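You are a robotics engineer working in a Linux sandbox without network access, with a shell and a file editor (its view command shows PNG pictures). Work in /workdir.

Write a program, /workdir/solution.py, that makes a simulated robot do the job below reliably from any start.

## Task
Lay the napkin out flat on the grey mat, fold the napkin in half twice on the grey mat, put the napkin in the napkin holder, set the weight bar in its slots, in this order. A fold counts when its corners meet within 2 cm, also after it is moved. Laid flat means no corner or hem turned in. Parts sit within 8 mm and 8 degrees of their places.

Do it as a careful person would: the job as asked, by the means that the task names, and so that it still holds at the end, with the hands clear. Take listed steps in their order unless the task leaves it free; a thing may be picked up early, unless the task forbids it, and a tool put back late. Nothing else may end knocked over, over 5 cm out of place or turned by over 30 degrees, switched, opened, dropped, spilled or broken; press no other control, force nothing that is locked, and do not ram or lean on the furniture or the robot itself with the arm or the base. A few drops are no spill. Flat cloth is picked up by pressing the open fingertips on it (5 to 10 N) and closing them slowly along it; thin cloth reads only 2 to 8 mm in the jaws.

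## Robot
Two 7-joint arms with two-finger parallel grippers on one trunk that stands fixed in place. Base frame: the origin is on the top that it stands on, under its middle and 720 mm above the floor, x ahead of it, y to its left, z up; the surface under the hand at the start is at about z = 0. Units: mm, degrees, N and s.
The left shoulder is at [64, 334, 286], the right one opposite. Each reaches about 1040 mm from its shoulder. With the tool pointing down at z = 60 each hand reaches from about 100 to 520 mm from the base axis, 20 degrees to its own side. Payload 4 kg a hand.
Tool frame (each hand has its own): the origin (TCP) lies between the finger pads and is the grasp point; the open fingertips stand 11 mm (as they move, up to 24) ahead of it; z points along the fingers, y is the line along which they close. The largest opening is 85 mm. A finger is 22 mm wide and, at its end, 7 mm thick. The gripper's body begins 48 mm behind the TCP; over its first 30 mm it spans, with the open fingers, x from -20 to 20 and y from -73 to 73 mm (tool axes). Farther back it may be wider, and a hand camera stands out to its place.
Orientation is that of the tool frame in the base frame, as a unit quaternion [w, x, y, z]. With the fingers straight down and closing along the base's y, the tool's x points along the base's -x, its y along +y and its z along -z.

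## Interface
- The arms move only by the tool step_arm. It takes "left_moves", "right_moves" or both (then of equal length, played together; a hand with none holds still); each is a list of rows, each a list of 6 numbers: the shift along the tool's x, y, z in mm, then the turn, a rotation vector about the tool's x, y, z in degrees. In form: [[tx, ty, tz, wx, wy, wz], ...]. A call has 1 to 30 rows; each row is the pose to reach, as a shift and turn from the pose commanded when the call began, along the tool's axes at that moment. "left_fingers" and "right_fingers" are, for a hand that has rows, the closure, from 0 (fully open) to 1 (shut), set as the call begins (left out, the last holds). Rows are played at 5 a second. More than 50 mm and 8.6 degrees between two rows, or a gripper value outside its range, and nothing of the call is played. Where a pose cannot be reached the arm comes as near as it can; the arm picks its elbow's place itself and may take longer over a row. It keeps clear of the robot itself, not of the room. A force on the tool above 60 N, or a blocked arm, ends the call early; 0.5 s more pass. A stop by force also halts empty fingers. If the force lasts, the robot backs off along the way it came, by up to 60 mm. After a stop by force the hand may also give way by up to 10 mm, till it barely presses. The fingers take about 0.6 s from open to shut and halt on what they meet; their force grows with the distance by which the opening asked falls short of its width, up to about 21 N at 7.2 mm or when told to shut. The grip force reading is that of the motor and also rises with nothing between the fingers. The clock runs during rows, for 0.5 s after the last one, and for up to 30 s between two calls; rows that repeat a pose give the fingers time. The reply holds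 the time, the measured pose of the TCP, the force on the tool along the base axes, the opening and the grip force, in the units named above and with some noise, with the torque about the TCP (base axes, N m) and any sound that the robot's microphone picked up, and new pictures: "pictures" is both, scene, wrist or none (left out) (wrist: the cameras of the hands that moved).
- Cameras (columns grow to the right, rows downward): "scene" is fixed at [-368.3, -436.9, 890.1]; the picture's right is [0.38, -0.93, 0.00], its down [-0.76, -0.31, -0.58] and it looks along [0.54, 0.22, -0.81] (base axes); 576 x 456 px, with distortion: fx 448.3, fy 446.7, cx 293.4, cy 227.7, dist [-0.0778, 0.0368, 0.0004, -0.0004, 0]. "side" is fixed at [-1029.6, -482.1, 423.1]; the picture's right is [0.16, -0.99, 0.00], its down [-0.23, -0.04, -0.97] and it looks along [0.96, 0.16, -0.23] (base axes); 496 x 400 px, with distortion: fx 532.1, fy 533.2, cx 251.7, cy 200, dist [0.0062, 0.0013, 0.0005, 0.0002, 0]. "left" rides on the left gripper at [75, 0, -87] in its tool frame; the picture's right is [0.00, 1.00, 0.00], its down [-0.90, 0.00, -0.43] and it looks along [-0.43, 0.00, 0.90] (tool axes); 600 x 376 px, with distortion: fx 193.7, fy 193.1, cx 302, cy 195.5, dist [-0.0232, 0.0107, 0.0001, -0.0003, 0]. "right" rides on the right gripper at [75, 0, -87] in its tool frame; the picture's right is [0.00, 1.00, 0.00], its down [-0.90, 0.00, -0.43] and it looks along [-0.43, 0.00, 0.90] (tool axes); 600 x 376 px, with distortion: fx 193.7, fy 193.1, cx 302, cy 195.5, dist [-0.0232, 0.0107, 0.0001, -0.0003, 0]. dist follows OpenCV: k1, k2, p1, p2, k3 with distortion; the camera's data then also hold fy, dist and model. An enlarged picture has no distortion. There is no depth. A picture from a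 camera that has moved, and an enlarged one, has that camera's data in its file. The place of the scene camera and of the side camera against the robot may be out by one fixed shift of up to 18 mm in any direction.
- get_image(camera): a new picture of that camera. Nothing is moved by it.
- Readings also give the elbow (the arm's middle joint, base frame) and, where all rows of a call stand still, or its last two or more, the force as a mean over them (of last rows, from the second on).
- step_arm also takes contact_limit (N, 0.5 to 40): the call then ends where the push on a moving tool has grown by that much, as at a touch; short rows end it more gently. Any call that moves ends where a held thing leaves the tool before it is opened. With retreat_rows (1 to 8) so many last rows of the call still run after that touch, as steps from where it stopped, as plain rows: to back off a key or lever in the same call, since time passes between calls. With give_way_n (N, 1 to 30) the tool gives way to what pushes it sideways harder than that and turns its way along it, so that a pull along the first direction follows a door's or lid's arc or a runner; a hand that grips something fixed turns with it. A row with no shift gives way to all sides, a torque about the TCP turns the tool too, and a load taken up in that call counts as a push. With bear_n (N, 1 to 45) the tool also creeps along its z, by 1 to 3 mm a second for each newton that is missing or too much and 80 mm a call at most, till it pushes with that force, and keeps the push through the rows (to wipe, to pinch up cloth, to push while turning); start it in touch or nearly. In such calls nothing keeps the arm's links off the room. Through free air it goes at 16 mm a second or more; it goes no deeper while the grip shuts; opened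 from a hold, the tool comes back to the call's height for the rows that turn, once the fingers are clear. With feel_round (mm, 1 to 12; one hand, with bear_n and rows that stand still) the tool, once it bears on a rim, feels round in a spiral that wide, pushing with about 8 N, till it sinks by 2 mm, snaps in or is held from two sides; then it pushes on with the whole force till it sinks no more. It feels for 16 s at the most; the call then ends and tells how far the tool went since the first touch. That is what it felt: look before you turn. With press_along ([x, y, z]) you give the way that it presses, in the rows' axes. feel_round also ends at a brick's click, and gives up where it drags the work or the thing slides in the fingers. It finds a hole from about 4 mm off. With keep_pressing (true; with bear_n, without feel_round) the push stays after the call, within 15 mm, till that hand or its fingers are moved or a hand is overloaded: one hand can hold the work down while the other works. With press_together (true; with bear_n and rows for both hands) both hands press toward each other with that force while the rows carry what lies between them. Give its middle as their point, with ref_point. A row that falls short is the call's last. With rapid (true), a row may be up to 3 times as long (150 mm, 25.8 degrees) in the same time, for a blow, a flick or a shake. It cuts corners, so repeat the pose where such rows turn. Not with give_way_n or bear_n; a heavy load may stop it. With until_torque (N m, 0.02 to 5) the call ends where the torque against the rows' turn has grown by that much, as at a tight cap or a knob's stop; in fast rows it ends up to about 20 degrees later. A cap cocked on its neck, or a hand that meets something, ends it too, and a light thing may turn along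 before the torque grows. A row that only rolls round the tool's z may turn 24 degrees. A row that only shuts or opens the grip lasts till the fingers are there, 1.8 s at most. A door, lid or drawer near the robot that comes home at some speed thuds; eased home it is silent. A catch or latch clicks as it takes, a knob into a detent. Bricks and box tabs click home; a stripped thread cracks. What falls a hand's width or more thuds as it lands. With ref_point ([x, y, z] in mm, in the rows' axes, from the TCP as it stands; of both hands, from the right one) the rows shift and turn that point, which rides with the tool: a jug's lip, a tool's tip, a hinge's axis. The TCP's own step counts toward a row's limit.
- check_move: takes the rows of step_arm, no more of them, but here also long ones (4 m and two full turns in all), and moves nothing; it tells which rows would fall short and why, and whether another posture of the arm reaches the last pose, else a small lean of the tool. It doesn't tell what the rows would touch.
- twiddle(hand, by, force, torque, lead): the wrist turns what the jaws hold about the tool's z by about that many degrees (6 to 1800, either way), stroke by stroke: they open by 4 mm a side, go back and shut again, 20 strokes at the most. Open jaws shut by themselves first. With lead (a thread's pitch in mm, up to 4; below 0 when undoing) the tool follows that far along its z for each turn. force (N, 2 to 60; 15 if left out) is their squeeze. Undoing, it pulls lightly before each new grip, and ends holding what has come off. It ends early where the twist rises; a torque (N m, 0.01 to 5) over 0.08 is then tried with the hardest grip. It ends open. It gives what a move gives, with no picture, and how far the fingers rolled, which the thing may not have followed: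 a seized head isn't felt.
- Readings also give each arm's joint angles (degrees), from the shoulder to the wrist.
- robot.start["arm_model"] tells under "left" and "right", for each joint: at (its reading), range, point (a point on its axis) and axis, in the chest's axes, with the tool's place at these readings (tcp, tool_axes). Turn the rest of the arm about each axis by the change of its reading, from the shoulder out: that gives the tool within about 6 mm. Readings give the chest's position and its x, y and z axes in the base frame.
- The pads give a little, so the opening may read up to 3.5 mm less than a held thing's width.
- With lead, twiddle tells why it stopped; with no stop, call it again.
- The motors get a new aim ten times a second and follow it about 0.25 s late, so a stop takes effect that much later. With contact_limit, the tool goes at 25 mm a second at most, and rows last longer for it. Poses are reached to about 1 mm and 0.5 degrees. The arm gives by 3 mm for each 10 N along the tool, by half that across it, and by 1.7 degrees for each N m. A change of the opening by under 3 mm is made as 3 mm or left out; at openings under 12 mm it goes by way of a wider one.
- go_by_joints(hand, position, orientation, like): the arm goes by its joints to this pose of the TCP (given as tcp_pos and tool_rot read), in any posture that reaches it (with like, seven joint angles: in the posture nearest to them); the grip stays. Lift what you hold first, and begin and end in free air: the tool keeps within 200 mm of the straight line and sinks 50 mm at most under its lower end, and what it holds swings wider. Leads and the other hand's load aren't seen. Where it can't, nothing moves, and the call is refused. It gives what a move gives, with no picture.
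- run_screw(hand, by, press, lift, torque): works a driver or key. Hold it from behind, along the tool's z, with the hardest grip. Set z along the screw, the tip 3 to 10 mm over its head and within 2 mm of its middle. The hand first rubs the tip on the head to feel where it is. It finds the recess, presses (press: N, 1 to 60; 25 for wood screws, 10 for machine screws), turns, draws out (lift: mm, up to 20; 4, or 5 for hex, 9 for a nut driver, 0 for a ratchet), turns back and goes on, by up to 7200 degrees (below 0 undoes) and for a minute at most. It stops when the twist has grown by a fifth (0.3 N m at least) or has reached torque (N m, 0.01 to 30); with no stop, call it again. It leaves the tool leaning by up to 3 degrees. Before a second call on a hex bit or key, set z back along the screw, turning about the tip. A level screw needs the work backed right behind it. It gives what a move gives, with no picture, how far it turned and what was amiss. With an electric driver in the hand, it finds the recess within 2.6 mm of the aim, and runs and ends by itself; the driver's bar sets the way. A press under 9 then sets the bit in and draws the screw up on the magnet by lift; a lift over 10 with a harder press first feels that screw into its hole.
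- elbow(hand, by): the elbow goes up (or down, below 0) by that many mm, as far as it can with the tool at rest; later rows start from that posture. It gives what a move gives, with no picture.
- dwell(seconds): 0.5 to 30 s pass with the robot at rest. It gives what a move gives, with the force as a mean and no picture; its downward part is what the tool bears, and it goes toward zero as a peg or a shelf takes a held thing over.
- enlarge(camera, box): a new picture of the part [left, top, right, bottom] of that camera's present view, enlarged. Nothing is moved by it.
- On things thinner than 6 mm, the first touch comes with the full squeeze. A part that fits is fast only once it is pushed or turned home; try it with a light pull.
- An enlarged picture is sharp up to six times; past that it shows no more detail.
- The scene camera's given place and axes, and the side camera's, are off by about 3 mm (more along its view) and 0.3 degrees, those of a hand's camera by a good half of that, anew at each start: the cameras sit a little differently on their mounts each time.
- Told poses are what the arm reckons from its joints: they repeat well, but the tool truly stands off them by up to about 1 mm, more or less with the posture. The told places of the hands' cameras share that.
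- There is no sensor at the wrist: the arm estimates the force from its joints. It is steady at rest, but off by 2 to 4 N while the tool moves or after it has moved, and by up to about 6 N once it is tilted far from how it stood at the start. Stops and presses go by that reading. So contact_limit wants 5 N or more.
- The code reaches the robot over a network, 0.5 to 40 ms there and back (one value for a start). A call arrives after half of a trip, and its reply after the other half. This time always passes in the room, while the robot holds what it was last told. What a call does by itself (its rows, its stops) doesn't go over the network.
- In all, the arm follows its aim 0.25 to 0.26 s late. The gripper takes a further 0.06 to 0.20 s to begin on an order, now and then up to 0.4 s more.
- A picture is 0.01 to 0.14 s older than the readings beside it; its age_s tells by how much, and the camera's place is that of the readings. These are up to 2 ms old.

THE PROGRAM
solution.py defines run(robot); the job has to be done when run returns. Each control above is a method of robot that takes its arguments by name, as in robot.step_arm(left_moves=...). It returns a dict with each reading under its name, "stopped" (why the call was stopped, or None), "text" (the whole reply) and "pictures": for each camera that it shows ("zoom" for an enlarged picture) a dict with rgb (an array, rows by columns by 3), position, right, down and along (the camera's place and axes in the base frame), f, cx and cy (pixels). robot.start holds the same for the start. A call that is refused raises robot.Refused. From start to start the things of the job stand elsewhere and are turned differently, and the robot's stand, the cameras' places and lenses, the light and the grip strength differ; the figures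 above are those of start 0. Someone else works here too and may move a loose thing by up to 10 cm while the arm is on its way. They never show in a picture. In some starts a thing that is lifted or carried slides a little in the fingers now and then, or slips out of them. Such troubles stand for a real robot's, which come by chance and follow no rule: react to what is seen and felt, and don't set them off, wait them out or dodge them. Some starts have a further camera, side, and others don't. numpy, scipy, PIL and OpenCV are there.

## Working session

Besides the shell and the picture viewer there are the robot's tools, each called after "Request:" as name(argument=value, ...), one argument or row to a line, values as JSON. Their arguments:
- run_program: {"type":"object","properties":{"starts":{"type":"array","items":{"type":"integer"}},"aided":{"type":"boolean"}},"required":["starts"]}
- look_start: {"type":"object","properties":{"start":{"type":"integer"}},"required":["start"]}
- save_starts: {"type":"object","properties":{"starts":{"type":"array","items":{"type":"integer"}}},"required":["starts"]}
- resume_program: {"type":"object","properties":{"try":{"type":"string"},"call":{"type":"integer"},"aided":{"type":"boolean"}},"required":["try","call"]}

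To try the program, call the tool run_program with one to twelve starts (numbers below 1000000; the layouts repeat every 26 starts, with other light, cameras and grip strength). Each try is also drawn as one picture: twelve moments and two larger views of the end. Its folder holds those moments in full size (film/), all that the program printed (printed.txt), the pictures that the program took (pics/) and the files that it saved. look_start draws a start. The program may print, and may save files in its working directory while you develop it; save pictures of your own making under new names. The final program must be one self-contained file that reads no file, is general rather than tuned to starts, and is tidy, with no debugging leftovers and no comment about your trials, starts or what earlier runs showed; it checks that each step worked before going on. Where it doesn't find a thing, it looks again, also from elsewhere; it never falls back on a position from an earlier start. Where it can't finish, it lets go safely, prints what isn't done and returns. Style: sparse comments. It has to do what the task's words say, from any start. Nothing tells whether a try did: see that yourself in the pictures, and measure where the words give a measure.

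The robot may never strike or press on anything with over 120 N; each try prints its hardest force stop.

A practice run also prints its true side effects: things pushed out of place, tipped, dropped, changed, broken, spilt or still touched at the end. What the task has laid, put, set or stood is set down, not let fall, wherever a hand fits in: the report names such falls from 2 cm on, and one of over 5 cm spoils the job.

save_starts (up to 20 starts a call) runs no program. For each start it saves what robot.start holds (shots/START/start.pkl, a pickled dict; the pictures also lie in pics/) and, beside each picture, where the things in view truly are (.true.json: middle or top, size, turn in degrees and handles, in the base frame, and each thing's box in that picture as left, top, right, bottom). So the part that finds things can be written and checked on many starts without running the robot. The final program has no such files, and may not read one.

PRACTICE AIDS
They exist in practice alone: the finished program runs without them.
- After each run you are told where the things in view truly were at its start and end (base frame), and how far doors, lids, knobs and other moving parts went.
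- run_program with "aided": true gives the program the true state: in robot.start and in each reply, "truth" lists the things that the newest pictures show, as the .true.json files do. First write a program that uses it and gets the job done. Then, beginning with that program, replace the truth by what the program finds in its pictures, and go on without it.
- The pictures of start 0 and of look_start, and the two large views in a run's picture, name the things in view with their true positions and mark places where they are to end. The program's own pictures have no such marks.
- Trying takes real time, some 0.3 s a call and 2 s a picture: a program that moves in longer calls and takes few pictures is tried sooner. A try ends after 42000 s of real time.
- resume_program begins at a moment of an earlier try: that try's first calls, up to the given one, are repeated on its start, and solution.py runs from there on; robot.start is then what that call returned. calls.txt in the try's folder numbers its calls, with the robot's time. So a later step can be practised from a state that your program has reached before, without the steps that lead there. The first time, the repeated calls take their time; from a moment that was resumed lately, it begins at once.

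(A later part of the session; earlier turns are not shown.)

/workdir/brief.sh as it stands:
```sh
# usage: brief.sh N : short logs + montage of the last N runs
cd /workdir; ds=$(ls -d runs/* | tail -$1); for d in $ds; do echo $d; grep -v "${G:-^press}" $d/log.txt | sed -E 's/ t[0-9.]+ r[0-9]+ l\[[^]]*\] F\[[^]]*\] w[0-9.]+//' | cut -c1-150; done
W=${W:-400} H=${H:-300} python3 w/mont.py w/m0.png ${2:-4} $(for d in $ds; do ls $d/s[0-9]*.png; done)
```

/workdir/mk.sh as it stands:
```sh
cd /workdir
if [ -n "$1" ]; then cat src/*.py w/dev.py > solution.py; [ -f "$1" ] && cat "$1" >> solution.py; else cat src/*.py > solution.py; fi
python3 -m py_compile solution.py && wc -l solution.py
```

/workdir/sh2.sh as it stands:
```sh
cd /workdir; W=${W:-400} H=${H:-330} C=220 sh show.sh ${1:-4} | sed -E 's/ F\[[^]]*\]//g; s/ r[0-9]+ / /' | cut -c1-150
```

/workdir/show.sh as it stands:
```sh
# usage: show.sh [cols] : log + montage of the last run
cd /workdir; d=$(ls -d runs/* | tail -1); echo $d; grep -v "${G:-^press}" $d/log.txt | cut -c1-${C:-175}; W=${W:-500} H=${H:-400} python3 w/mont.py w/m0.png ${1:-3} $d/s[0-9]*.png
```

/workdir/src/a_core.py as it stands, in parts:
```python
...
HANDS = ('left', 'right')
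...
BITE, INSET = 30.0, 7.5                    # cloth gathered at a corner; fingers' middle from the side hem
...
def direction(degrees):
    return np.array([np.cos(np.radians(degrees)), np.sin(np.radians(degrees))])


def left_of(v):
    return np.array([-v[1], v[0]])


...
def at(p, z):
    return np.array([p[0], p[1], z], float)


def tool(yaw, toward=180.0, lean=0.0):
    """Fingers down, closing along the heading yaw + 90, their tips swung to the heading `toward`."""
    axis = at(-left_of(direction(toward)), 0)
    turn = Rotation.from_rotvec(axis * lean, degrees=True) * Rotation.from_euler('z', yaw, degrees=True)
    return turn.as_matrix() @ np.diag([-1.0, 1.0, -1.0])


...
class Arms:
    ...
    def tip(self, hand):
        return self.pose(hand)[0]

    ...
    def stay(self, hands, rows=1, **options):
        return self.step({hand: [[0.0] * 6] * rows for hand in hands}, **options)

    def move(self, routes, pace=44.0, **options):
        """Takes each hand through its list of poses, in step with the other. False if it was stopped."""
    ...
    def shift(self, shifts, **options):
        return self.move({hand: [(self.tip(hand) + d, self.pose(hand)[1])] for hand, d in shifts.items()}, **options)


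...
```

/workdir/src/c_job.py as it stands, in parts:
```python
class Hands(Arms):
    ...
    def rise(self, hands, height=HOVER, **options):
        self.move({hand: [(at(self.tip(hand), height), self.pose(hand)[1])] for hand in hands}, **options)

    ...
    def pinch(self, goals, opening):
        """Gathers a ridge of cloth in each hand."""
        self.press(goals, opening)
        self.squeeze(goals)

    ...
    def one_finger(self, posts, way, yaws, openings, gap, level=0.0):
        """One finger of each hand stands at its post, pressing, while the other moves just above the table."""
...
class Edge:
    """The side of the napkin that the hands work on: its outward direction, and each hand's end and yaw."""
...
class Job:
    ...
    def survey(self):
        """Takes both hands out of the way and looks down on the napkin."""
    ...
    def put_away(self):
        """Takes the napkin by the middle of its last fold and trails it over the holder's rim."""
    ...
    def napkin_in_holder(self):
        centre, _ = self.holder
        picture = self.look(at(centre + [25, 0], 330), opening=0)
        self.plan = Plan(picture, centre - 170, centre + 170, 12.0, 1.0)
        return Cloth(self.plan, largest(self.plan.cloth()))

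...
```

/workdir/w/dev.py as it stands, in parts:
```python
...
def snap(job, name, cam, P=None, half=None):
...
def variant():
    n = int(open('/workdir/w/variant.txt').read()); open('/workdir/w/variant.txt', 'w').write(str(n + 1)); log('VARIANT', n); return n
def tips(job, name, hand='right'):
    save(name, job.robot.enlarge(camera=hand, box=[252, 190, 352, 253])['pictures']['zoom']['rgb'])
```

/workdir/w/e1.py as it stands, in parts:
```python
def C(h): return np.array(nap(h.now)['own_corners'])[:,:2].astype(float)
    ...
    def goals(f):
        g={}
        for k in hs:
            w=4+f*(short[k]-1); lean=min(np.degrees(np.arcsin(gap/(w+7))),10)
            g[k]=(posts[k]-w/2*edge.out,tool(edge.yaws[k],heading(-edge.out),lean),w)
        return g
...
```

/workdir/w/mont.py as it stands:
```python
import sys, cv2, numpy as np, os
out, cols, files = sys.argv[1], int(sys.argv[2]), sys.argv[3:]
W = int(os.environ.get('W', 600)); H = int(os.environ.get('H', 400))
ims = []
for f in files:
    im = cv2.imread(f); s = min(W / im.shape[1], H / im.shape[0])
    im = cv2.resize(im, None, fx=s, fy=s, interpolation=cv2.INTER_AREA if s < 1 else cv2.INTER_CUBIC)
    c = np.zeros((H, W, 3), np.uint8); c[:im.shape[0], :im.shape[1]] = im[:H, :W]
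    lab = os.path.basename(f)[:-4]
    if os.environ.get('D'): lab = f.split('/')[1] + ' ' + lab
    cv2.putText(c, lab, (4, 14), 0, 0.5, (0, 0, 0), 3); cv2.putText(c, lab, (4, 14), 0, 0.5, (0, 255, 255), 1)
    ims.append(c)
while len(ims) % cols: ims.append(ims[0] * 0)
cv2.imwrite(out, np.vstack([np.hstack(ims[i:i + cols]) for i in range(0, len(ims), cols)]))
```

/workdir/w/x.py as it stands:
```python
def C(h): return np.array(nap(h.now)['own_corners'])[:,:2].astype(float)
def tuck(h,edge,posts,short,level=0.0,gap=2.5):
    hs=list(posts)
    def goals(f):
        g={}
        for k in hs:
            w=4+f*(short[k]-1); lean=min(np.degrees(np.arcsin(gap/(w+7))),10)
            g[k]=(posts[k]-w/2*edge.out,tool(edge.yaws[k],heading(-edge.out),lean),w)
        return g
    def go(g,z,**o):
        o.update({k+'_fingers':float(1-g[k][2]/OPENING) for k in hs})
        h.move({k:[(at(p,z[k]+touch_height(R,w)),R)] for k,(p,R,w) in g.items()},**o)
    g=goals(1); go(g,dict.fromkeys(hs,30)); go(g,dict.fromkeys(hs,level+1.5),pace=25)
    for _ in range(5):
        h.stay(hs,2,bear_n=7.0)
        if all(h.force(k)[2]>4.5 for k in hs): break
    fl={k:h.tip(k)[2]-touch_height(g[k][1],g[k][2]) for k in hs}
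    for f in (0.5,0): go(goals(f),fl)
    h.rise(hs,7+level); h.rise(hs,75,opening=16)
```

Request:
resume_program(
  try="087_start12",
  call=63,
  aided=true,
)

```text
start 12: the program ran to its end; ended at 116 s after 9 calls; force stops 0; side effects: nh napkin is still touched; picture: runs/097_start12/film.png
truly, at the start (base frame, mm): napkin middle [193.0, -150.0, 11.0], its own corners [[129.0, 37.0, 1.0], [25.0, -216.0, 1.0], [153.0, -303.0, 2.0], [294.0, -48.0, 3.0]], 53% lying open; grey mat top [182.0, -180.0, 0.0], turned -90.0 degrees; napkin holder top [100.0, -580.0, 4.0], turned -90.0 degrees; weight bar middle [278.0, -510.0, 17.0], turned 93.0 degrees; napkin holder middle [100.0, -580.0, 21.0], turned -90.0 degrees
truly, at the end (base frame, mm): napkin middle [325.0, -110.0, 13.0], its own corners [[425.0, 64.0, 1.0], [397.0, -238.0, 78.0], [398.0, -238.0, 105.0], [415.0, 73.0, 1.0]], 45% lying open; grey mat top [182.0, -180.0, 0.0], turned -90.0 degrees; napkin holder top [100.0, -580.0, 4.0], turned -90.0 degrees; weight bar middle [278.0, -510.0, 17.0], turned 93.0 degrees; fittings case leaflet middle [404.0, -480.0, -172.0], turned -90.0 degrees
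```

Request:
resume_program(
  try="087_start12",
  call=63,
  aided=true,
)

```text
start 12: the program ran to its end; ended at 112 s after 9 calls; force stops 0; side effects: nh napkin is still touched; picture: runs/098_start12/film.png
truly, at the start (base frame, mm): napkin middle [193.0, -150.0, 11.0], its own corners [[129.0, 37.0, 1.0], [25.0, -216.0, 1.0], [153.0, -303.0, 2.0], [294.0, -48.0, 3.0]], 53% lying open; grey mat top [182.0, -180.0, 0.0], turned -90.0 degrees; napkin holder top [100.0, -580.0, 4.0], turned -90.0 degrees; weight bar middle [278.0, -510.0, 17.0], turned 93.0 degrees; napkin holder middle [100.0, -580.0, 21.0], turned -90.0 degrees
truly, at the end (base frame, mm): napkin middle [325.0, -111.0, 13.0], its own corners [[425.0, 62.0, 1.0], [397.0, -237.0, 78.0], [398.0, -237.0, 109.0], [416.0, 71.0, 1.0]], 45% lying open; grey mat top [182.0, -180.0, 0.0], turned -90.0 degrees; napkin holder top [100.0, -580.0, 4.0], turned -90.0 degrees; weight bar middle [278.0, -510.0, 17.0], turned 93.0 degrees; fittings case leaflet middle [404.0, -480.0, -172.0], turned -90.0 degrees
```

Request:
resume_program(
  try="087_start12",
  call=63,
  aided=true,
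)

```text
start 12: the program ran to its end; ended at 112 s after 9 calls; force stops 0; side effects: nh napkin is still touched; picture: runs/099_start12/film.png
truly, at the start (base frame, mm): napkin middle [193.0, -150.0, 11.0], its own corners [[129.0, 37.0, 1.0], [25.0, -216.0, 1.0], [153.0, -303.0, 2.0], [294.0, -48.0, 3.0]], 53% lying open; grey mat top [182.0, -180.0, 0.0], turned -90.0 degrees; napkin holder top [100.0, -580.0, 4.0], turned -90.0 degrees; weight bar middle [278.0, -510.0, 17.0], turned 93.0 degrees; napkin holder middle [100.0, -580.0, 21.0], turned -90.0 degrees
truly, at the end (base frame, mm): napkin middle [324.0, -111.0, 7.0], its own corners [[423.0, 67.0, 1.0], [398.0, -301.0, 1.0], [398.0, -239.0, 91.0], [413.0, 76.0, 1.0]], 49% lying open; grey mat top [182.0, -180.0, 0.0], turned -90.0 degrees; napkin holder top [100.0, -580.0, 4.0], turned -90.0 degrees; weight bar middle [278.0, -510.0, 17.0], turned 93.0 degrees; fittings case leaflet middle [404.0, -480.0, -172.0], turned -90.0 degrees
```

```bash
cd /workdir && W=330 H=210 sh brief.sh 3 6 | grep -v '^hover'
```

```text
runs/097_start12
VARIANT 0
run:4            r[393,-278,75] F[1,0,1] w35.6 | [[416,80,1],[399,-293,1],[399,-285,2],[407,92,1]] 0.51 17.0
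squeeze:1        r[394,-277,2] F[0,-1,7] w3.2 | [[424,64,1],[398,-278,1],[399,-278,28],[415,73,1]] 0.5 29.0
run:3            r[392,-267,39] F[2,2,0] w2.8 | [[425,64,1],[397,-268,38],[398,-268,66],[415,73,1]] 0.49 66.0
run:3            r[392,-237,78] F[1,-1,0] w2.8 | [[425,64,1],[397,-238,78],[398,-238,105],[415,73,1]] 0.45 106.0
runs/098_start12
VARIANT 1
run:4            r[393,-278,75] F[1,0,1] w35.6 | [[416,80,1],[399,-293,1],[399,-285,2],[407,92,1]] 0.51 17.0
squeeze:1        r[394,-276,2] F[0,-1,8] w2.4 | [[425,62,1],[398,-277,1],[399,-277,32],[416,71,1]] 0.49 32.0
run:3            r[392,-266,39] F[0,1,1] w2.4 | [[425,62,1],[397,-267,38],[398,-267,69],[416,71,1]] 0.49 69.0
run:3            r[393,-236,79] F[1,1,-2] w2.4 | [[425,62,1],[397,-237,78],[398,-237,109],[416,71,1]] 0.45 109.0
runs/099_start12
VARIANT 2
run:4            r[393,-278,75] F[1,0,1] w35.6 | [[416,80,1],[399,-293,1],[399,-285,2],[407,92,1]] 0.51 17.0
squeeze:1        r[393,-278,2] F[0,0,8] w1.6 | [[423,67,1],[397,-285,0],[399,-279,13],[413,76,1]] 0.5 16.0
run:3            r[392,-268,39] F[2,-1,-1] w1.6 | [[423,67,1],[397,-301,1],[398,-269,50],[413,76,1]] 0.5 50.0
run:3            r[392,-239,79] F[0,0,0] w1.6 | [[423,67,1],[398,-301,1],[398,-239,91],[413,76,1]] 0.49 91.0
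```

View /workdir/w/m0.png

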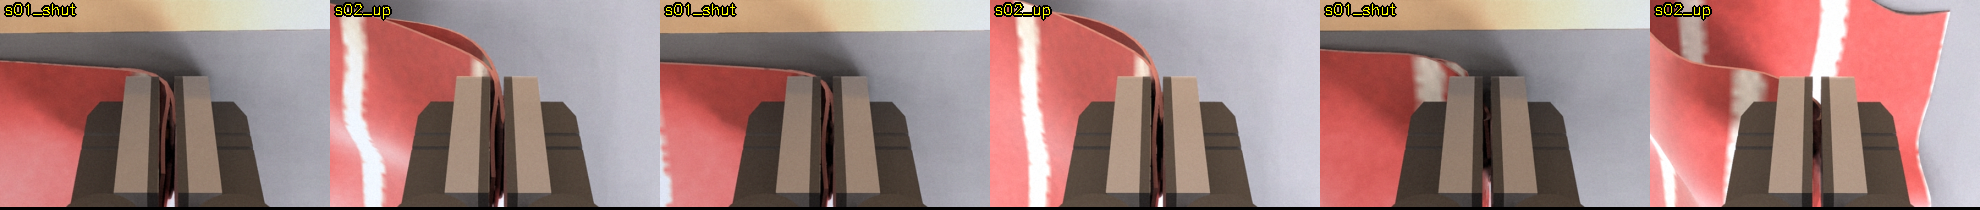

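```bash
cd /workdir && cat w/x.py > w/e1.py; cat >> w/e1.py <<'E'
def run(robot):
    job=Job(robot); h=job.hands
    onward=direction(88); turn=-2
    sides, yaws = {'left': left_of(onward), 'right': -left_of(onward)}, {'left': turn, 'right': turn + 180}
    edge=Edge(-onward,sides,yaws)
    c=edge.corners(h,{'left':np.array([223.,-288]),'right':np.array([400.,-292])})
    bite={'left':32,'right':40}
    g={k:(c[k]+(bite[k]-(bite[k]+6)/2)*onward-INSET*sides[k],tool(yaws[k],88,2.5)) for k in HANDS}
    h.move({k:[(at(p,50),R)] for k,(p,R) in g.items()},**{k+'_fingers':1-(bite[k]+6)/85 for k in HANDS})
    h.pinch(g,42)
    h.shift({k:at(10*onward,40) for k in HANDS},pace=20)
    tips(job,'r'); tips(job,'l','left')
    start = {k: h.tip(k) for k in HANDS}
    def route(*stations):
        return {k: [(at(start[k][:2] + along * onward, z), tool(yaws[k])) for along, z in stations] for k in HANDS}
    h.move(route((45, 95), (125, 130), (200, 115)), pace=28, pictures='wrist')
    snap(job,'mid','scene',(310,-60,40),200)
    edge = Edge(onward, sides, yaws)
    corners = edge.corners(h, {'left': np.array([225.,75]), 'right': C(h)[3]})
    G=edge.goals(corners,-54,INSET)
    h.move({k:[(at(p-40*onward,60),R),(at(p,30),R)] for k,(p,R) in G.items()},pace=22)
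    snap(job,'down','scene',(310,30,20),130)
    h.stay(HANDS,1,opening=60)
    h.rise(HANDS,90)
    snap(job,'r','right',(400,50,10),70); snap(job,'l','left',(230,50,10),70); snap(job,'end','scene',(310,0,0),170)
E
sh mk.sh w/e1.py; echo 0 > w/variant.txt
```

```text
874 solution.py
```

Request:
resume_program(
  try="087_start12",
  call=63,
  aided=true,
)

```text
start 12: the program ran to its end; ended at 117 s after 20 calls; force stops 0; side effects: none; picture: runs/100_start12/film.png
truly, at the start (base frame, mm): napkin middle [193.0, -150.0, 11.0], its own corners [[129.0, 37.0, 1.0], [25.0, -216.0, 1.0], [153.0, -303.0, 2.0], [294.0, -48.0, 3.0]], 53% lying open; grey mat top [182.0, -180.0, 0.0], turned -90.0 degrees; napkin holder top [100.0, -580.0, 4.0], turned -90.0 degrees; weight bar middle [278.0, -510.0, 17.0], turned 93.0 degrees; napkin holder middle [100.0, -580.0, 21.0], turned -90.0 degrees
truly, at the end (base frame, mm): napkin middle [320.0, -19.0, 4.0], its own corners [[417.0, 63.0, 1.0], [404.0, 61.0, 20.0], [408.0, 70.0, 9.0], [408.0, 73.0, 1.0]], 27% lying open; grey mat top [182.0, -180.0, 0.0], turned -90.0 degrees; napkin holder top [100.0, -580.0, 4.0], turned -90.0 degrees; weight bar middle [278.0, -510.0, 17.0], turned 93.0 degrees; plate rack leaflet middle [404.0, 120.0, -172.0], turned -90.0 degrees
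```

```bash
cd /workdir && sh sh2.sh 4
```

```text
runs/100_start12
   CORNER [ 223. -288.] ([223.7, -287.8], 0, 91)
   CORNER [ 400. -292.] ([400.1, -291.1], 84, 174)
run:1            t104.9 l[233,-274,50] w36.4 r[393,-274,50] w45.6 | [[416,80,1],[399,-293,1],[399,-285,2],[407,92,1]] 0.51 17.0
squeeze:1        t108.9 l[233,-276,2] w2.0 r[394,-274,2] w2.4 | [[417,63,1],[398,-275,1],[398,-275,30],[407,73,1]] 0.48 31.0
run:3            t110.0 l[232,-265,36] w2.0 r[394,-264,38] w2.4 | [[417,63,1],[398,-264,38],[398,-265,66],[407,73,1]] 0.47 67.0
run:10           t112.6 l[240,-65,116] w2.0 r[399,-63,114] w2.4 | [[417,63,1],[404,-64,114],[404,-63,142],[407,73,1]] 0.28 143.0
   CORNER [225.  75.] ([236.7, 82.0], -97, -19)
   CORNER [407.  73.] ([408.8, 72.5], -174, -92)
run:7            t114.7 l[242,28,30] w2.0 r[400,19,31] w2.4 | [[417,63,1],[404,18,31],[404,19,59],[407,73,1]] 0.26 59.0
run:1            t115.8 l[241,28,30] w60.8 r[400,19,31] w60.4 | [[417,63,1],[404,59,20],[408,70,8],[408,73,1]] 0.26 44.0
rise:2           t116.9 l[242,27,90] w60.8 r[400,19,91] w60.4 | [[417,63,1],[404,61,20],[408,70,9],[408,73,1]] 0.27 28.0
```

View /workdir/w/m0.png

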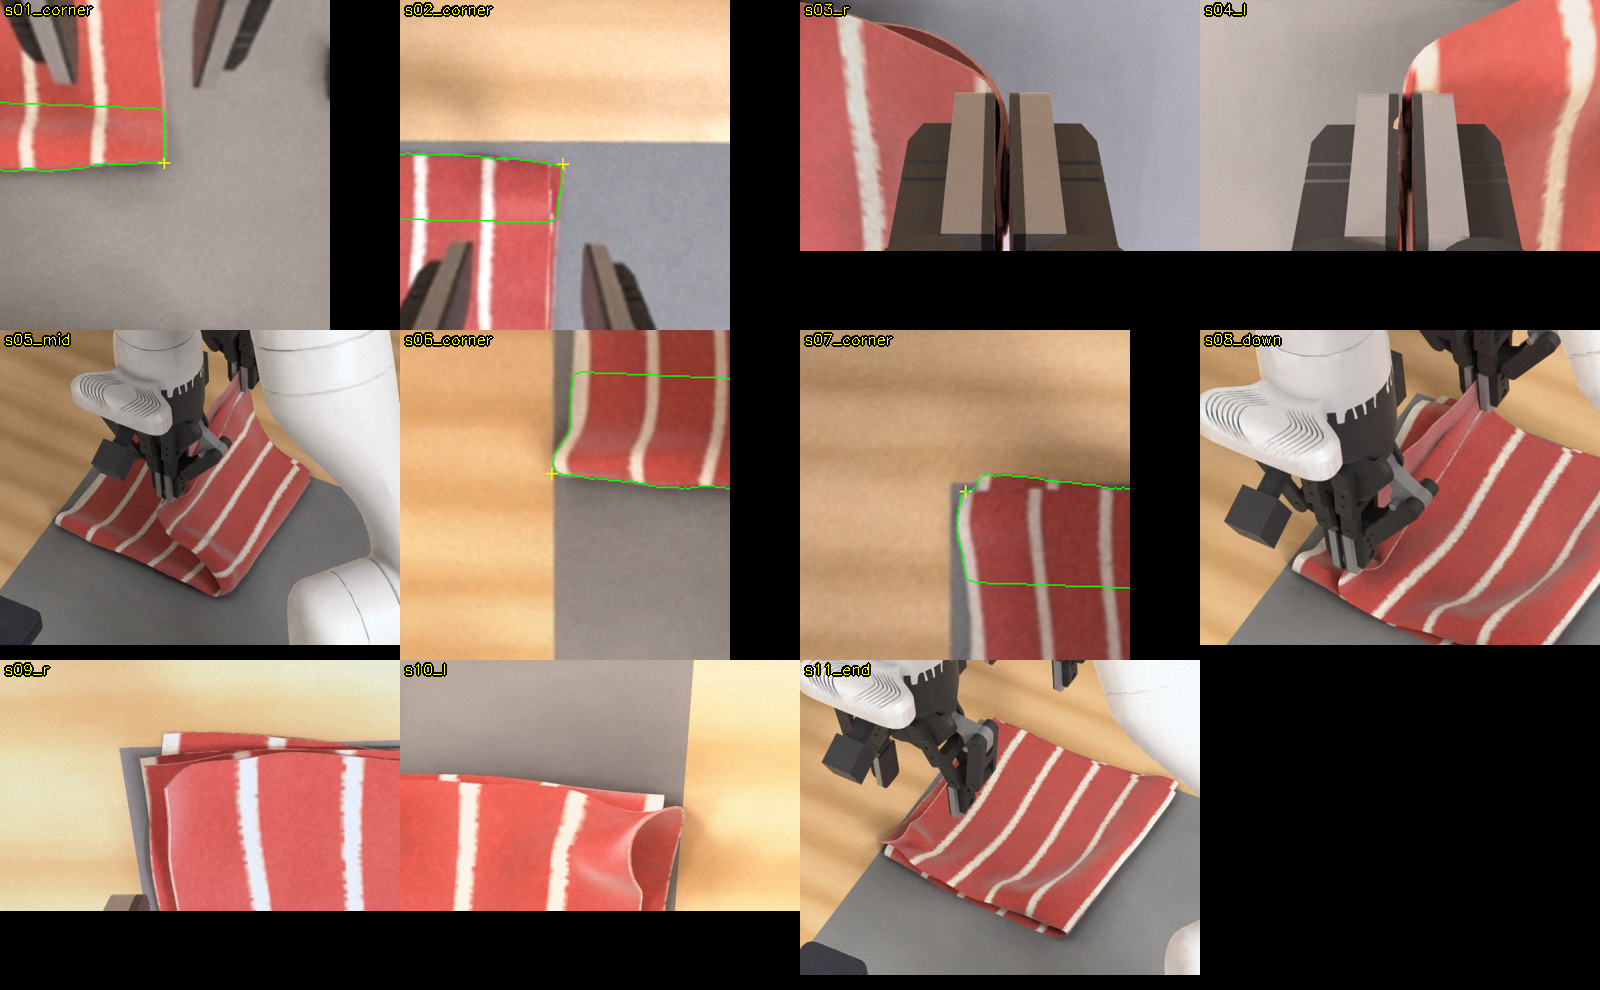

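```bash
cd /workdir && tail -9 runs/100_start12/calls.txt; cat w/x.py > w/e1.py; cat >> w/e1.py <<'E'
def run(robot):
    job=Job(robot); h=job.hands; v=variant()
    onward=direction(88); turn=-2
    sides, yaws = {'left': left_of(onward), 'right': -left_of(onward)}, {'left': turn, 'right': turn + 180}
    edge = Edge(onward, sides, yaws)
    corners={'left':np.array([234.,80]),'right':C(h)[2]}
    posts={k:p for k,(p,_) in edge.goals(corners,-52,10).items()}
    h.one_finger(posts, onward, yaws, (20, 36, 48, 60, 75), [3.0,1.5][v], 3)
    h.rise(HANDS,90)
    snap(job,'r','right',(400,50,10),70); snap(job,'l','left',(230,50,10),70); snap(job,'end','scene',(310,0,0),170)
    h.stay(HANDS,10)
E
sh mk.sh w/e1.py; echo 0 > w/variant.txt
```

```text
75 114.7 s step_arm
76 114.7 s enlarge
77 115.8 s step_arm
78 116.9 s step_arm
79 116.9 s get_image
80 116.9 s enlarge
81 116.9 s get_image
82 116.9 s enlarge
83 117.0 s enlarge
860 solution.py
```

Request:
resume_program(
  try="100_start12",
  call=78,
  aided=true,
)

```text
start 12: the program ran to its end; ended at 130 s after 16 calls; force stops 0; side effects: none; picture: runs/101_start12/film.png
truly, at the start (base frame, mm): napkin middle [193.0, -150.0, 11.0], its own corners [[129.0, 37.0, 1.0], [25.0, -216.0, 1.0], [153.0, -303.0, 2.0], [294.0, -48.0, 3.0]], 53% lying open; grey mat top [182.0, -180.0, 0.0], turned -90.0 degrees; napkin holder top [100.0, -580.0, 4.0], turned -90.0 degrees; weight bar middle [278.0, -510.0, 17.0], turned 93.0 degrees; napkin holder middle [100.0, -580.0, 21.0], turned -90.0 degrees
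truly, at the end (base frame, mm): napkin middle [320.0, -19.0, 3.0], its own corners [[417.0, 64.0, 1.0], [406.0, 66.0, 13.0], [409.0, 70.0, 7.0], [408.0, 73.0, 1.0]], 27% lying open; grey mat top [182.0, -180.0, 0.0], turned -90.0 degrees; napkin holder top [100.0, -580.0, 4.0], turned -90.0 degrees; weight bar middle [278.0, -510.0, 17.0], turned 93.0 degrees; plate rack leaflet middle [404.0, 120.0, -172.0], turned -90.0 degrees
```

Request:
resume_program(
  try="100_start12",
  call=78,
  aided=true,
)

```text
start 12: the program ran to its end; ended at 129 s after 15 calls; force stops 0; side effects: none; picture: runs/102_start12/film.png
truly, at the start (base frame, mm): napkin middle [193.0, -150.0, 11.0], its own corners [[129.0, 37.0, 1.0], [25.0, -216.0, 1.0], [153.0, -303.0, 2.0], [294.0, -48.0, 3.0]], 53% lying open; grey mat top [182.0, -180.0, 0.0], turned -90.0 degrees; napkin holder top [100.0, -580.0, 4.0], turned -90.0 degrees; weight bar middle [278.0, -510.0, 17.0], turned 93.0 degrees; napkin holder middle [100.0, -580.0, 21.0], turned -90.0 degrees
truly, at the end (base frame, mm): napkin middle [321.0, -18.0, 3.0], its own corners [[419.0, 63.0, 1.0], [410.0, 66.0, 12.0], [410.0, 70.0, 6.0], [410.0, 73.0, 1.0]], 26% lying open; grey mat top [182.0, -180.0, 0.0], turned -90.0 degrees; napkin holder top [100.0, -580.0, 4.0], turned -90.0 degrees; weight bar middle [278.0, -510.0, 17.0], turned 93.0 degrees; plate rack leaflet middle [404.0, 120.0, -172.0], turned -90.0 degrees
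```

```bash
cd /workdir && sh brief.sh 2 3
```

```text
runs/101_start12
VARIANT 0
one_finger:2     r[397,28,44] F[-2,1,-2] w20.4 | [[417,63,1],[404,61,20],[408,70,9],[408,73,1]] 0.27 28.0
one_finger:1     r[397,36,4] F[-1,-2,4] w36.8 | [[417,61,1],[406,67,5],[409,67,5],[408,71,1]] 0.26 23.0
one_finger:1     r[397,42,2] F[0,-4,3] w48.4 | [[417,61,1],[406,67,5],[409,67,4],[408,71,1]] 0.26 23.0
one_finger:1     r[396,49,-1] F[0,-3,2] w60.4 | [[417,63,1],[405,65,15],[408,69,7],[408,72,1]] 0.26 23.0
one_finger:1     r[398,56,-5] F[0,0,3] w75.6 | [[417,64,1],[406,66,15],[409,70,7],[408,73,1]] 0.27 23.0
rise:3           r[398,56,90] F[-1,2,-1] w75.6 | [[417,64,1],[406,66,13],[409,70,7],[408,73,1]] 0.27 23.0
run:10           r[398,56,90] F[-1,2,-1] w75.6 | [[417,64,1],[406,66,13],[409,70,7],[408,73,1]] 0.27 23.0
runs/102_start12
VARIANT 1
one_finger:2     r[397,28,45] F[-2,1,-2] w20.4 | [[417,63,1],[404,61,20],[408,70,9],[408,73,1]] 0.27 28.0
one_finger:1     r[397,36,3] F[-1,-2,5] w36.0 | [[419,61,1],[409,68,6],[411,68,3],[411,71,2]] 0.26 24.0
one_finger:1     r[397,42,1] F[0,-2,3] w48.4 | [[420,61,1],[410,67,3],[412,67,2],[411,71,1]] 0.26 23.0
one_finger:1     r[397,49,-1] F[0,-2,0] w60.8 | [[418,62,1],[408,67,12],[410,69,6],[409,72,1]] 0.26 23.0
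one_finger:1     r[398,56,-5] F[-1,-1,2] w75.6 | [[419,63,1],[410,66,13],[410,70,6],[410,73,1]] 0.26 23.0
rise:3           r[397,56,90] F[-1,1,1] w75.6 | [[419,63,1],[410,66,12],[410,70,6],[410,73,1]] 0.26 23.0
run:10           r[398,56,90] F[-1,1,0] w75.6 | [[419,63,1],[410,66,12],[410,70,6],[410,73,1]] 0.26 23.0
```

View /workdir/w/m0.png

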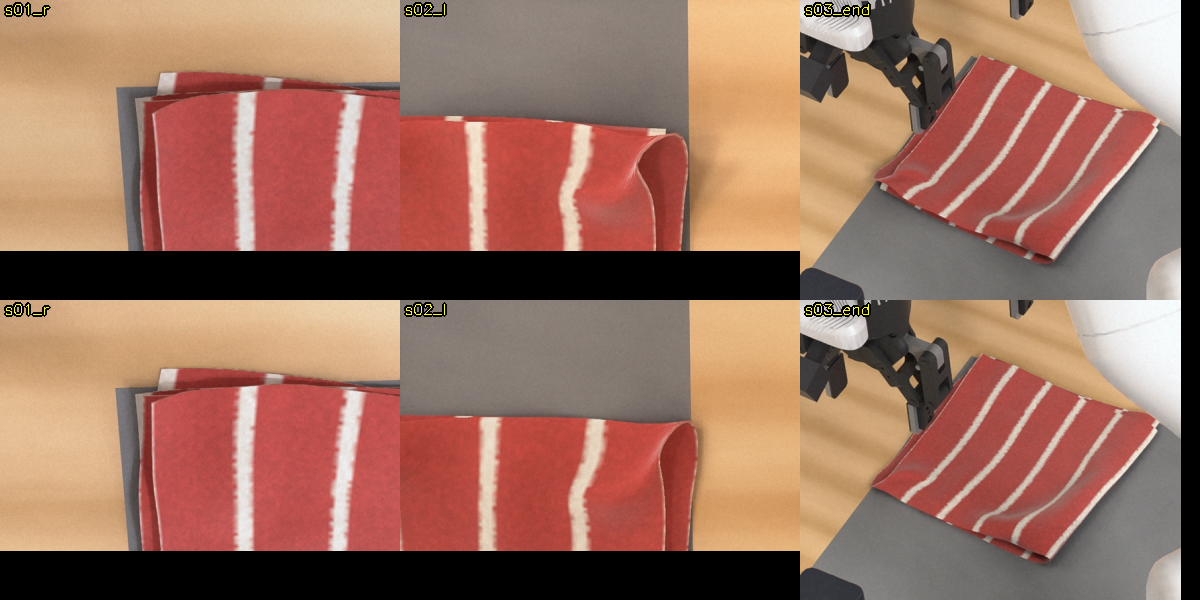

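```bash
cd /workdir && tail -2 runs/102_start12/calls.txt; cat w/x.py > w/e1.py; cat >> w/e1.py <<'E'
PICS_LOCATE=False
def run(robot):
    job=Job(robot); h=job.hands
    job.survey()
    job.put_away()
    job.napkin_in_holder()
    snap(job,'end','scene',(100,-580,0),170)
E
sh mk.sh w/e1.py
```

```text
92 126.4 s enlarge
93 128.9 s step_arm
856 solution.py
```

Request:
resume_program(
  try="102_start12",
  call=92,
  aided=true,
)

```text
start 12: the program ran to its end; ended at 162 s after 18 calls; force stops 0; side effects: none; picture: runs/103_start12/film.png
truly, at the start (base frame, mm): napkin middle [193.0, -150.0, 11.0], its own corners [[129.0, 37.0, 1.0], [25.0, -216.0, 1.0], [153.0, -303.0, 2.0], [294.0, -48.0, 3.0]], 53% lying open; grey mat top [182.0, -180.0, 0.0], turned -90.0 degrees; napkin holder top [100.0, -580.0, 4.0], turned -90.0 degrees; weight bar middle [278.0, -510.0, 17.0], turned 93.0 degrees; napkin holder middle [100.0, -580.0, 21.0], turned -90.0 degrees
truly, at the end (base frame, mm): napkin middle [105.0, -567.0, 7.0], its own corners [[205.0, -654.0, 5.0], [190.0, -646.0, 14.0], [205.0, -644.0, 10.0], [208.0, -646.0, 5.0]], 26% lying open; grey mat top [182.0, -180.0, 0.0], turned -90.0 degrees; napkin holder top [100.0, -580.0, 4.0], turned -90.0 degrees; weight bar middle [278.0, -510.0, 17.0], turned 93.0 degrees; napkin holder middle [100.0, -580.0, 21.0], turned -90.0 degrees
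```

```bash
cd /workdir && W=500 H=450 sh brief.sh 1 3
```

```text
runs/103_start12
survey:27        r[402,-162,165] F[-2,-1,0] w85.2 | [[419,63,1],[410,66,12],[410,70,6],[410,73,1]] 0.26 23.0 STOP stopped in row 9 (left hand): the ar
   LOCATE MAT z0 score 0.26 [ 184.7 -180.1] 0.50
   SEEN area 0.255 corners [[234, 80], [226, -104], [412, -116], [408, 70]] len [185.0, 186.0, 186.0, 174.0] square [[233, 82], [223, -104], [416, -11
look:20          r[193,-571,267] F[0,0,0] w0.0 | [[419,63,1],[410,66,12],[410,70,6],[410,73,1]] 0.26 23.0
   LOCATE HOLDER z20 score 0.50 [ 100.7 -580.1] 0.00
look:3           r[121,-580,167] F[-1,2,-2] w0.0 | [[419,63,1],[410,66,12],[410,70,6],[410,73,1]] 0.26 23.0
   LOCATE HOLDER z20 score 0.43 [  98.5 -579.5] 0.00
put_away:12      r[381,-401,201] F[0,2,-2] w0.0 | [[419,63,1],[410,66,12],[410,70,6],[410,73,1]] 0.26 23.0
hover:12         r[317,-97,110] F[0,-1,-3] w30.8 | [[419,63,1],[410,66,12],[410,70,6],[410,73,1]] 0.26 23.0
squeeze:1        r[319,-104,4] F[1,0,8] w2.0 | [[416,57,1],[404,49,11],[406,62,6],[407,66,1]] 0.24 54.0
put_away:5       r[311,-177,87] F[-2,0,1] w2.0 | [[397,-55,1],[385,-63,11],[387,-50,7],[388,-46,1]] 0.18 115.0
put_away:16      r[307,-584,89] F[2,0,0] w2.0 | [[445,-531,1],[432,-531,10],[440,-521,7],[443,-519,1]] 0.19 122.0
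put_away:14      r[28,-578,26] F[2,0,0] w2.0 | [[205,-654,5],[190,-646,14],[204,-644,10],[208,-646,5]] 0.24 73.0
put_away:1       r[29,-578,26] F[1,1,0] w50.4 | [[205,-654,5],[190,-646,14],[205,-644,10],[208,-646,5]] 0.26 31.0
rise:2           r[29,-578,110] F[0,-2,-1] w50.4 | [[205,-654,5],[190,-646,14],[205,-644,10],[208,-646,5]] 0.26 31.0
look:12          r[145,-580,198] F[0,-2,-1] w0.0 | [[205,-654,5],[190,-646,14],[205,-644,10],[208,-646,5]] 0.26 31.0
   TRAY middle [ 100.2 -563.3] turn 3.9 len [175.0, 188.0, 190.0, 180.0] truth [105.0, -567.0, 7.0]
```

View /workdir/w/m0.png

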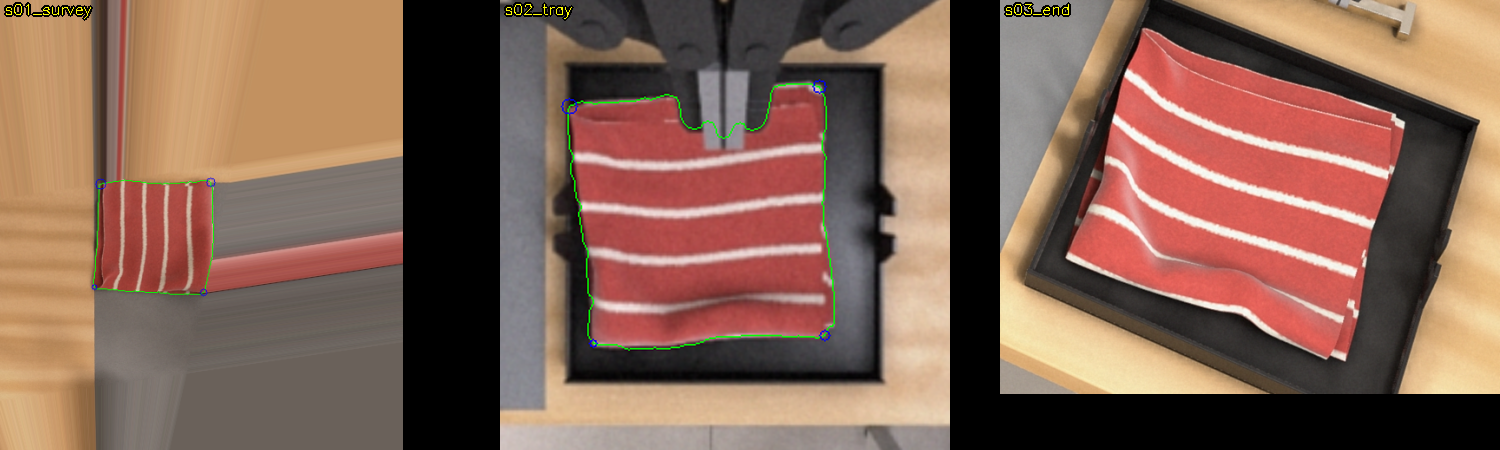

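```bash
cd /workdir && head -1 runs/103_start12/log.txt | cut -c1-330; sed -n 92,97p runs/103_start12/calls.txt; ls runs/103_start12 runs/103_start12/film; cat runs/103_start12/printed.txt | head
```

```text
survey:27        t129.6 r36 l[254,188,214] F[0,0,2] w85.2 r[402,-162,165] F[-2,-1,0] w85.2 | [[419,63,1],[410,66,12],[410,70,6],[410,73,1]] 0.26 23.0 STOP stopped in row 9 (left hand): the arm was blocked (upper arm on someth
92 126.4 s enlarge
93 129.6 s step_arm
94 129.6 s enlarge
95 135.9 s step_arm
96 137.5 s step_arm
97 140.8 s step_arm
runs/103_start12:
calls.txt
film
film.png
log.txt
pics
printed.txt
s01_survey.png
s02_tray.png
s03_end.png
solution.py

runs/103_start12/film:
00_116s.png
01_123s.png
02_123s.png
03_130s.png
04_137s.png
05_145s.png
06_145s.png
07_153s.png
08_162s.png
09_162s.png
10_162s.png
11_162s.png
```

View /workdir/runs/103_start12/film.png

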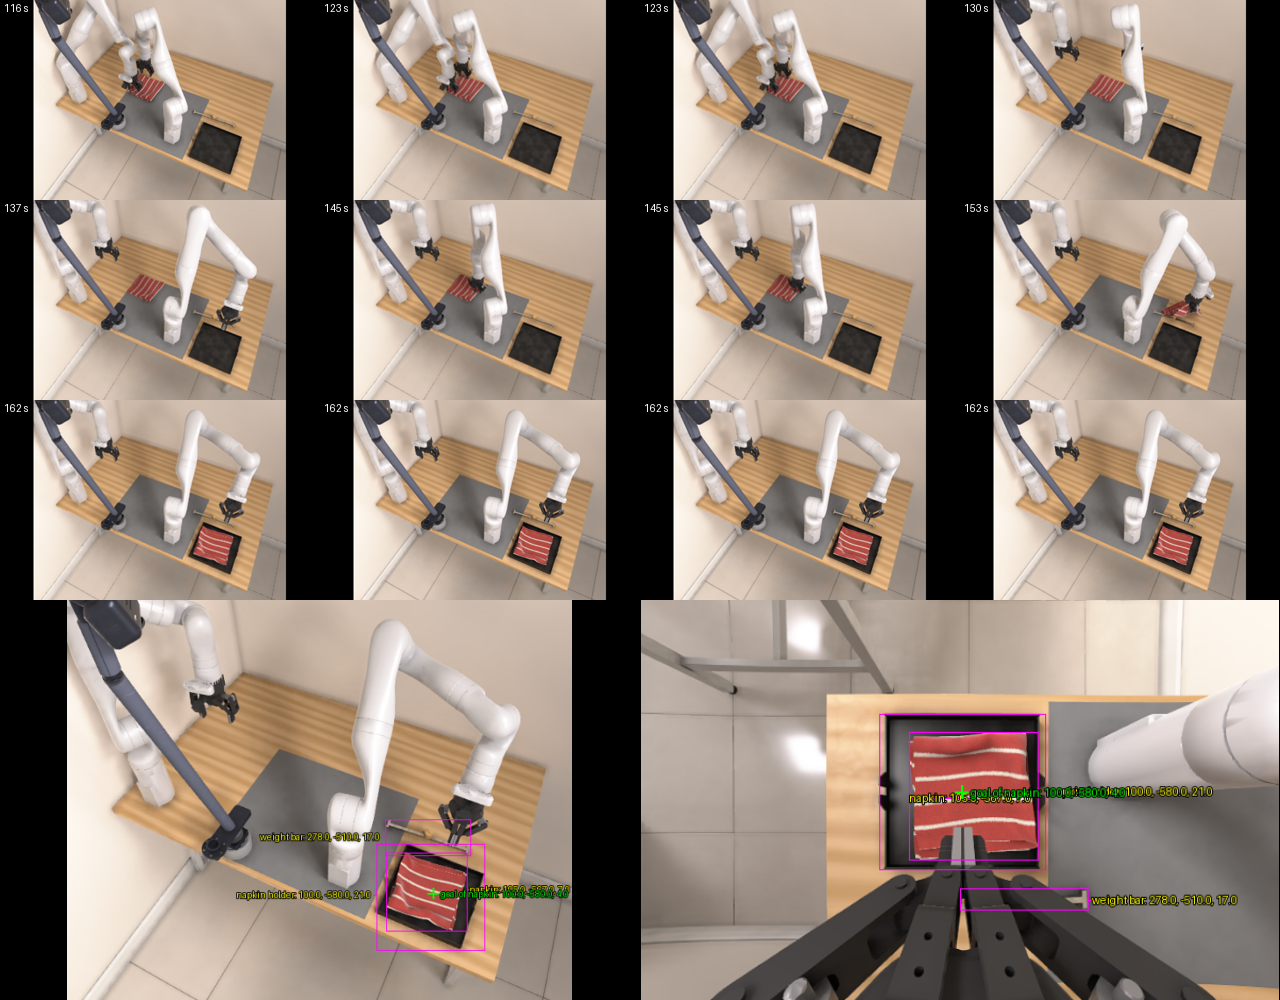

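```bash
cd /workdir; for r in 083 084 085 086 096 091; do echo $r $(ls runs/${r}_start12/pics | grep png | tr '\n' ' '); grep -v press runs/${r}_start12/log.txt | tail -1 | sed -E 's/.*\| //' ; done; cat runs/096_start12/pics/*zoom*.json | head -c 700; cat w/mont.py
```

```text
083 059_left.png 059_right.png
[[414,80,1],[400,-292,1],[397,-285,2],[398,89,2]] 0.51 17.0
084 059_left.png 059_right.png
[[412,80,1],[400,-293,1],[409,-284,1],[402,88,1]] 0.51 17.0
085 059_left.png 059_right.png
[[411,80,1],[400,-292,1],[415,-283,1],[408,89,1]] 0.52 16.0
086 059_left.png 059_right.png 062_left.png 062_right.png 064_left.png 065_zoom.png 066_right.png 067_zoom.png 077_left.png 078_zoom.png 079_right.png 080_zoom.png
[[416,80,1],[399,-293,1],[399,-285,2],[407,92,1]] 0.51 17.0
096 059_left.png 059_right.png 062_left.png 062_right.png 064_left.png 065_zoom.png 066_right.png 067_zoom.png 068_scene.png 069_zoom.png
[[410,80,1],[400,-293,1],[381,-267,3],[382,78,2]] 0.51 33.0
091 083_left.png 083_right.png 084_left.png 090_right.png 091_right.png 092_zoom.png 099_zoom.png 101_zoom.png 102_right.png
[[423,68,1],[399,-300,1],[398,-242,89],[414,77,1]] 0.5 89.0
{"position": [365.9, 1.3, 186.1], "right": [-1.0, -0.0011, -0.0011], "down": [-0.0015, 0.9032, 0.4293], "along": [0.0005, 0.4293, -0.9032], "f": 1015.1, "cx": 447.4, "cy": 235.8, "age_s": 0.08}{"position": [357.7, -338.6, 186.6], "right": [-1.0, -0.0025, -0.0055], "down": [-0.0047, 0.9015, 0.4329], "along": [0.0038, 0.4329, -0.9015], "f": 962.2, "cx": 440.2, "cy": 393.7, "age_s": 0.098}{"position": [-550.2, -564.3, 1168.6], "right": [0.4356, -0.9002, 0.0], "down": [-0.7102, -0.3436, -0.6145], "along": [0.5531, 0.2676, -0.7889], "f": 1880.7, "cx": 343.8, "cy": 293.5, "age_s": 0.098}import sys, cv2, numpy as np, os
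out, cols, files = sys.argv[1], int(sys.argv[2]), sys.argv[3:]
W = int(os.environ.get('W', 600)); H = int(os.environ.get('H', 400))
ims = []
for f in files:
    im = cv2.imread(f); s = min(W / im.shape[1], H / im.shape[0])
    im = cv2.resize(im, None, fx=s, fy=s, interpolation=cv2.INTER_AREA if s < 1 else cv2.INTER_CUBIC)
    c = np.zeros((H, W, 3), np.uint8); c[:im.shape[0], :im.shape[1]] = im[:H, :W]
    lab = os.path.basename(f)[:-4]
    if os.environ.get('D'): lab = f.split('/')[1] + ' ' + lab
    cv2.putText(c, lab, (4, 14), 0, 0.5, (0, 0, 0), 3); cv2.putText(c, lab, (4, 14), 0, 0.5, (0, 255, 255), 1)
    ims.append(c)
while len(ims) % cols: ims.append(ims[0] * 0)
cv2.imwrite(out, np.vstack([np.hstack(ims[i:i + cols]) for i in range(0, len(ims), cols)]))
```

```bash
cd /workdir && W=480 H=330 D=1 python3 w/mont.py w/m0.png 4 runs/086_start12/pics/{065,067,078,080}_zoom.png runs/096_start12/pics/{065,067}_zoom.png runs/091_start12/pics/092_zoom.png runs/086_start12/pics/064_left.png; cat runs/086_start12/log.txt | sed -E 's/ F\[[^]]*\]//g' | cut -c1-170
```

```text
run:6            t80.8 r12 l[365,84,39] w1.6 r[357,-272,40] w2.0 | [[414,80,1],[400,-292,1],[358,-277,39],[366,88,38]] 0.49 53.0
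run:1            t82.1 r16 l[365,83,39] w50.4 r[358,-272,40] w50.4 | [[414,80,1],[400,-292,1],[400,-281,2],[391,92,1]] 0.51 17.0
rise:1           t82.8 r17 l[366,83,75] w50.4 r[358,-271,76] w50.4 | [[414,80,1],[400,-292,1],[400,-281,2],[391,92,1]] 0.51 17.0
go:2             t84.3 r19 l[402,82,31] w26.4 r[358,-271,75] w50.4 | [[414,80,1],[400,-292,1],[400,-281,2],[391,92,1]] 0.51 17.0
go:2             t85.2 r20 l[403,80,4] w26.4 r[358,-271,75] w50.4 | [[414,80,1],[400,-292,1],[400,-281,2],[392,92,1]] 0.51 17.0
tuck:2           t86.1 r23 l[402,81,1] w26.0 r[358,-271,75] w50.4 | [[414,80,1],[400,-292,1],[400,-281,2],[392,92,1]] 0.51 17.0
tuck:2           t87.0 r26 l[402,81,1] w26.4 r[358,-271,75] w50.4 | [[414,80,1],[400,-292,1],[400,-281,2],[392,92,1]] 0.51 17.0
go:1             t88.3 r31 l[408,80,1] w15.2 r[357,-271,75] w50.4 | [[414,79,1],[400,-292,1],[400,-281,2],[399,92,1]] 0.51 16.0
go:1             t89.5 r36 l[414,80,1] w3.2 r[358,-271,75] w50.4 | [[413,79,0],[399,-293,1],[399,-285,2],[408,92,1]] 0.51 17.0
rise:1           t90.3 r38 l[413,82,4] w4.0 r[358,-271,75] w50.4 | [[416,80,1],[399,-293,1],[399,-285,2],[407,92,1]] 0.51 17.0
rise:2           t91.2 r39 l[414,81,75] w16.0 r[358,-271,75] w50.4 | [[416,80,1],[399,-293,1],[399,-285,2],[407,92,1]] 0.51 17.0
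```

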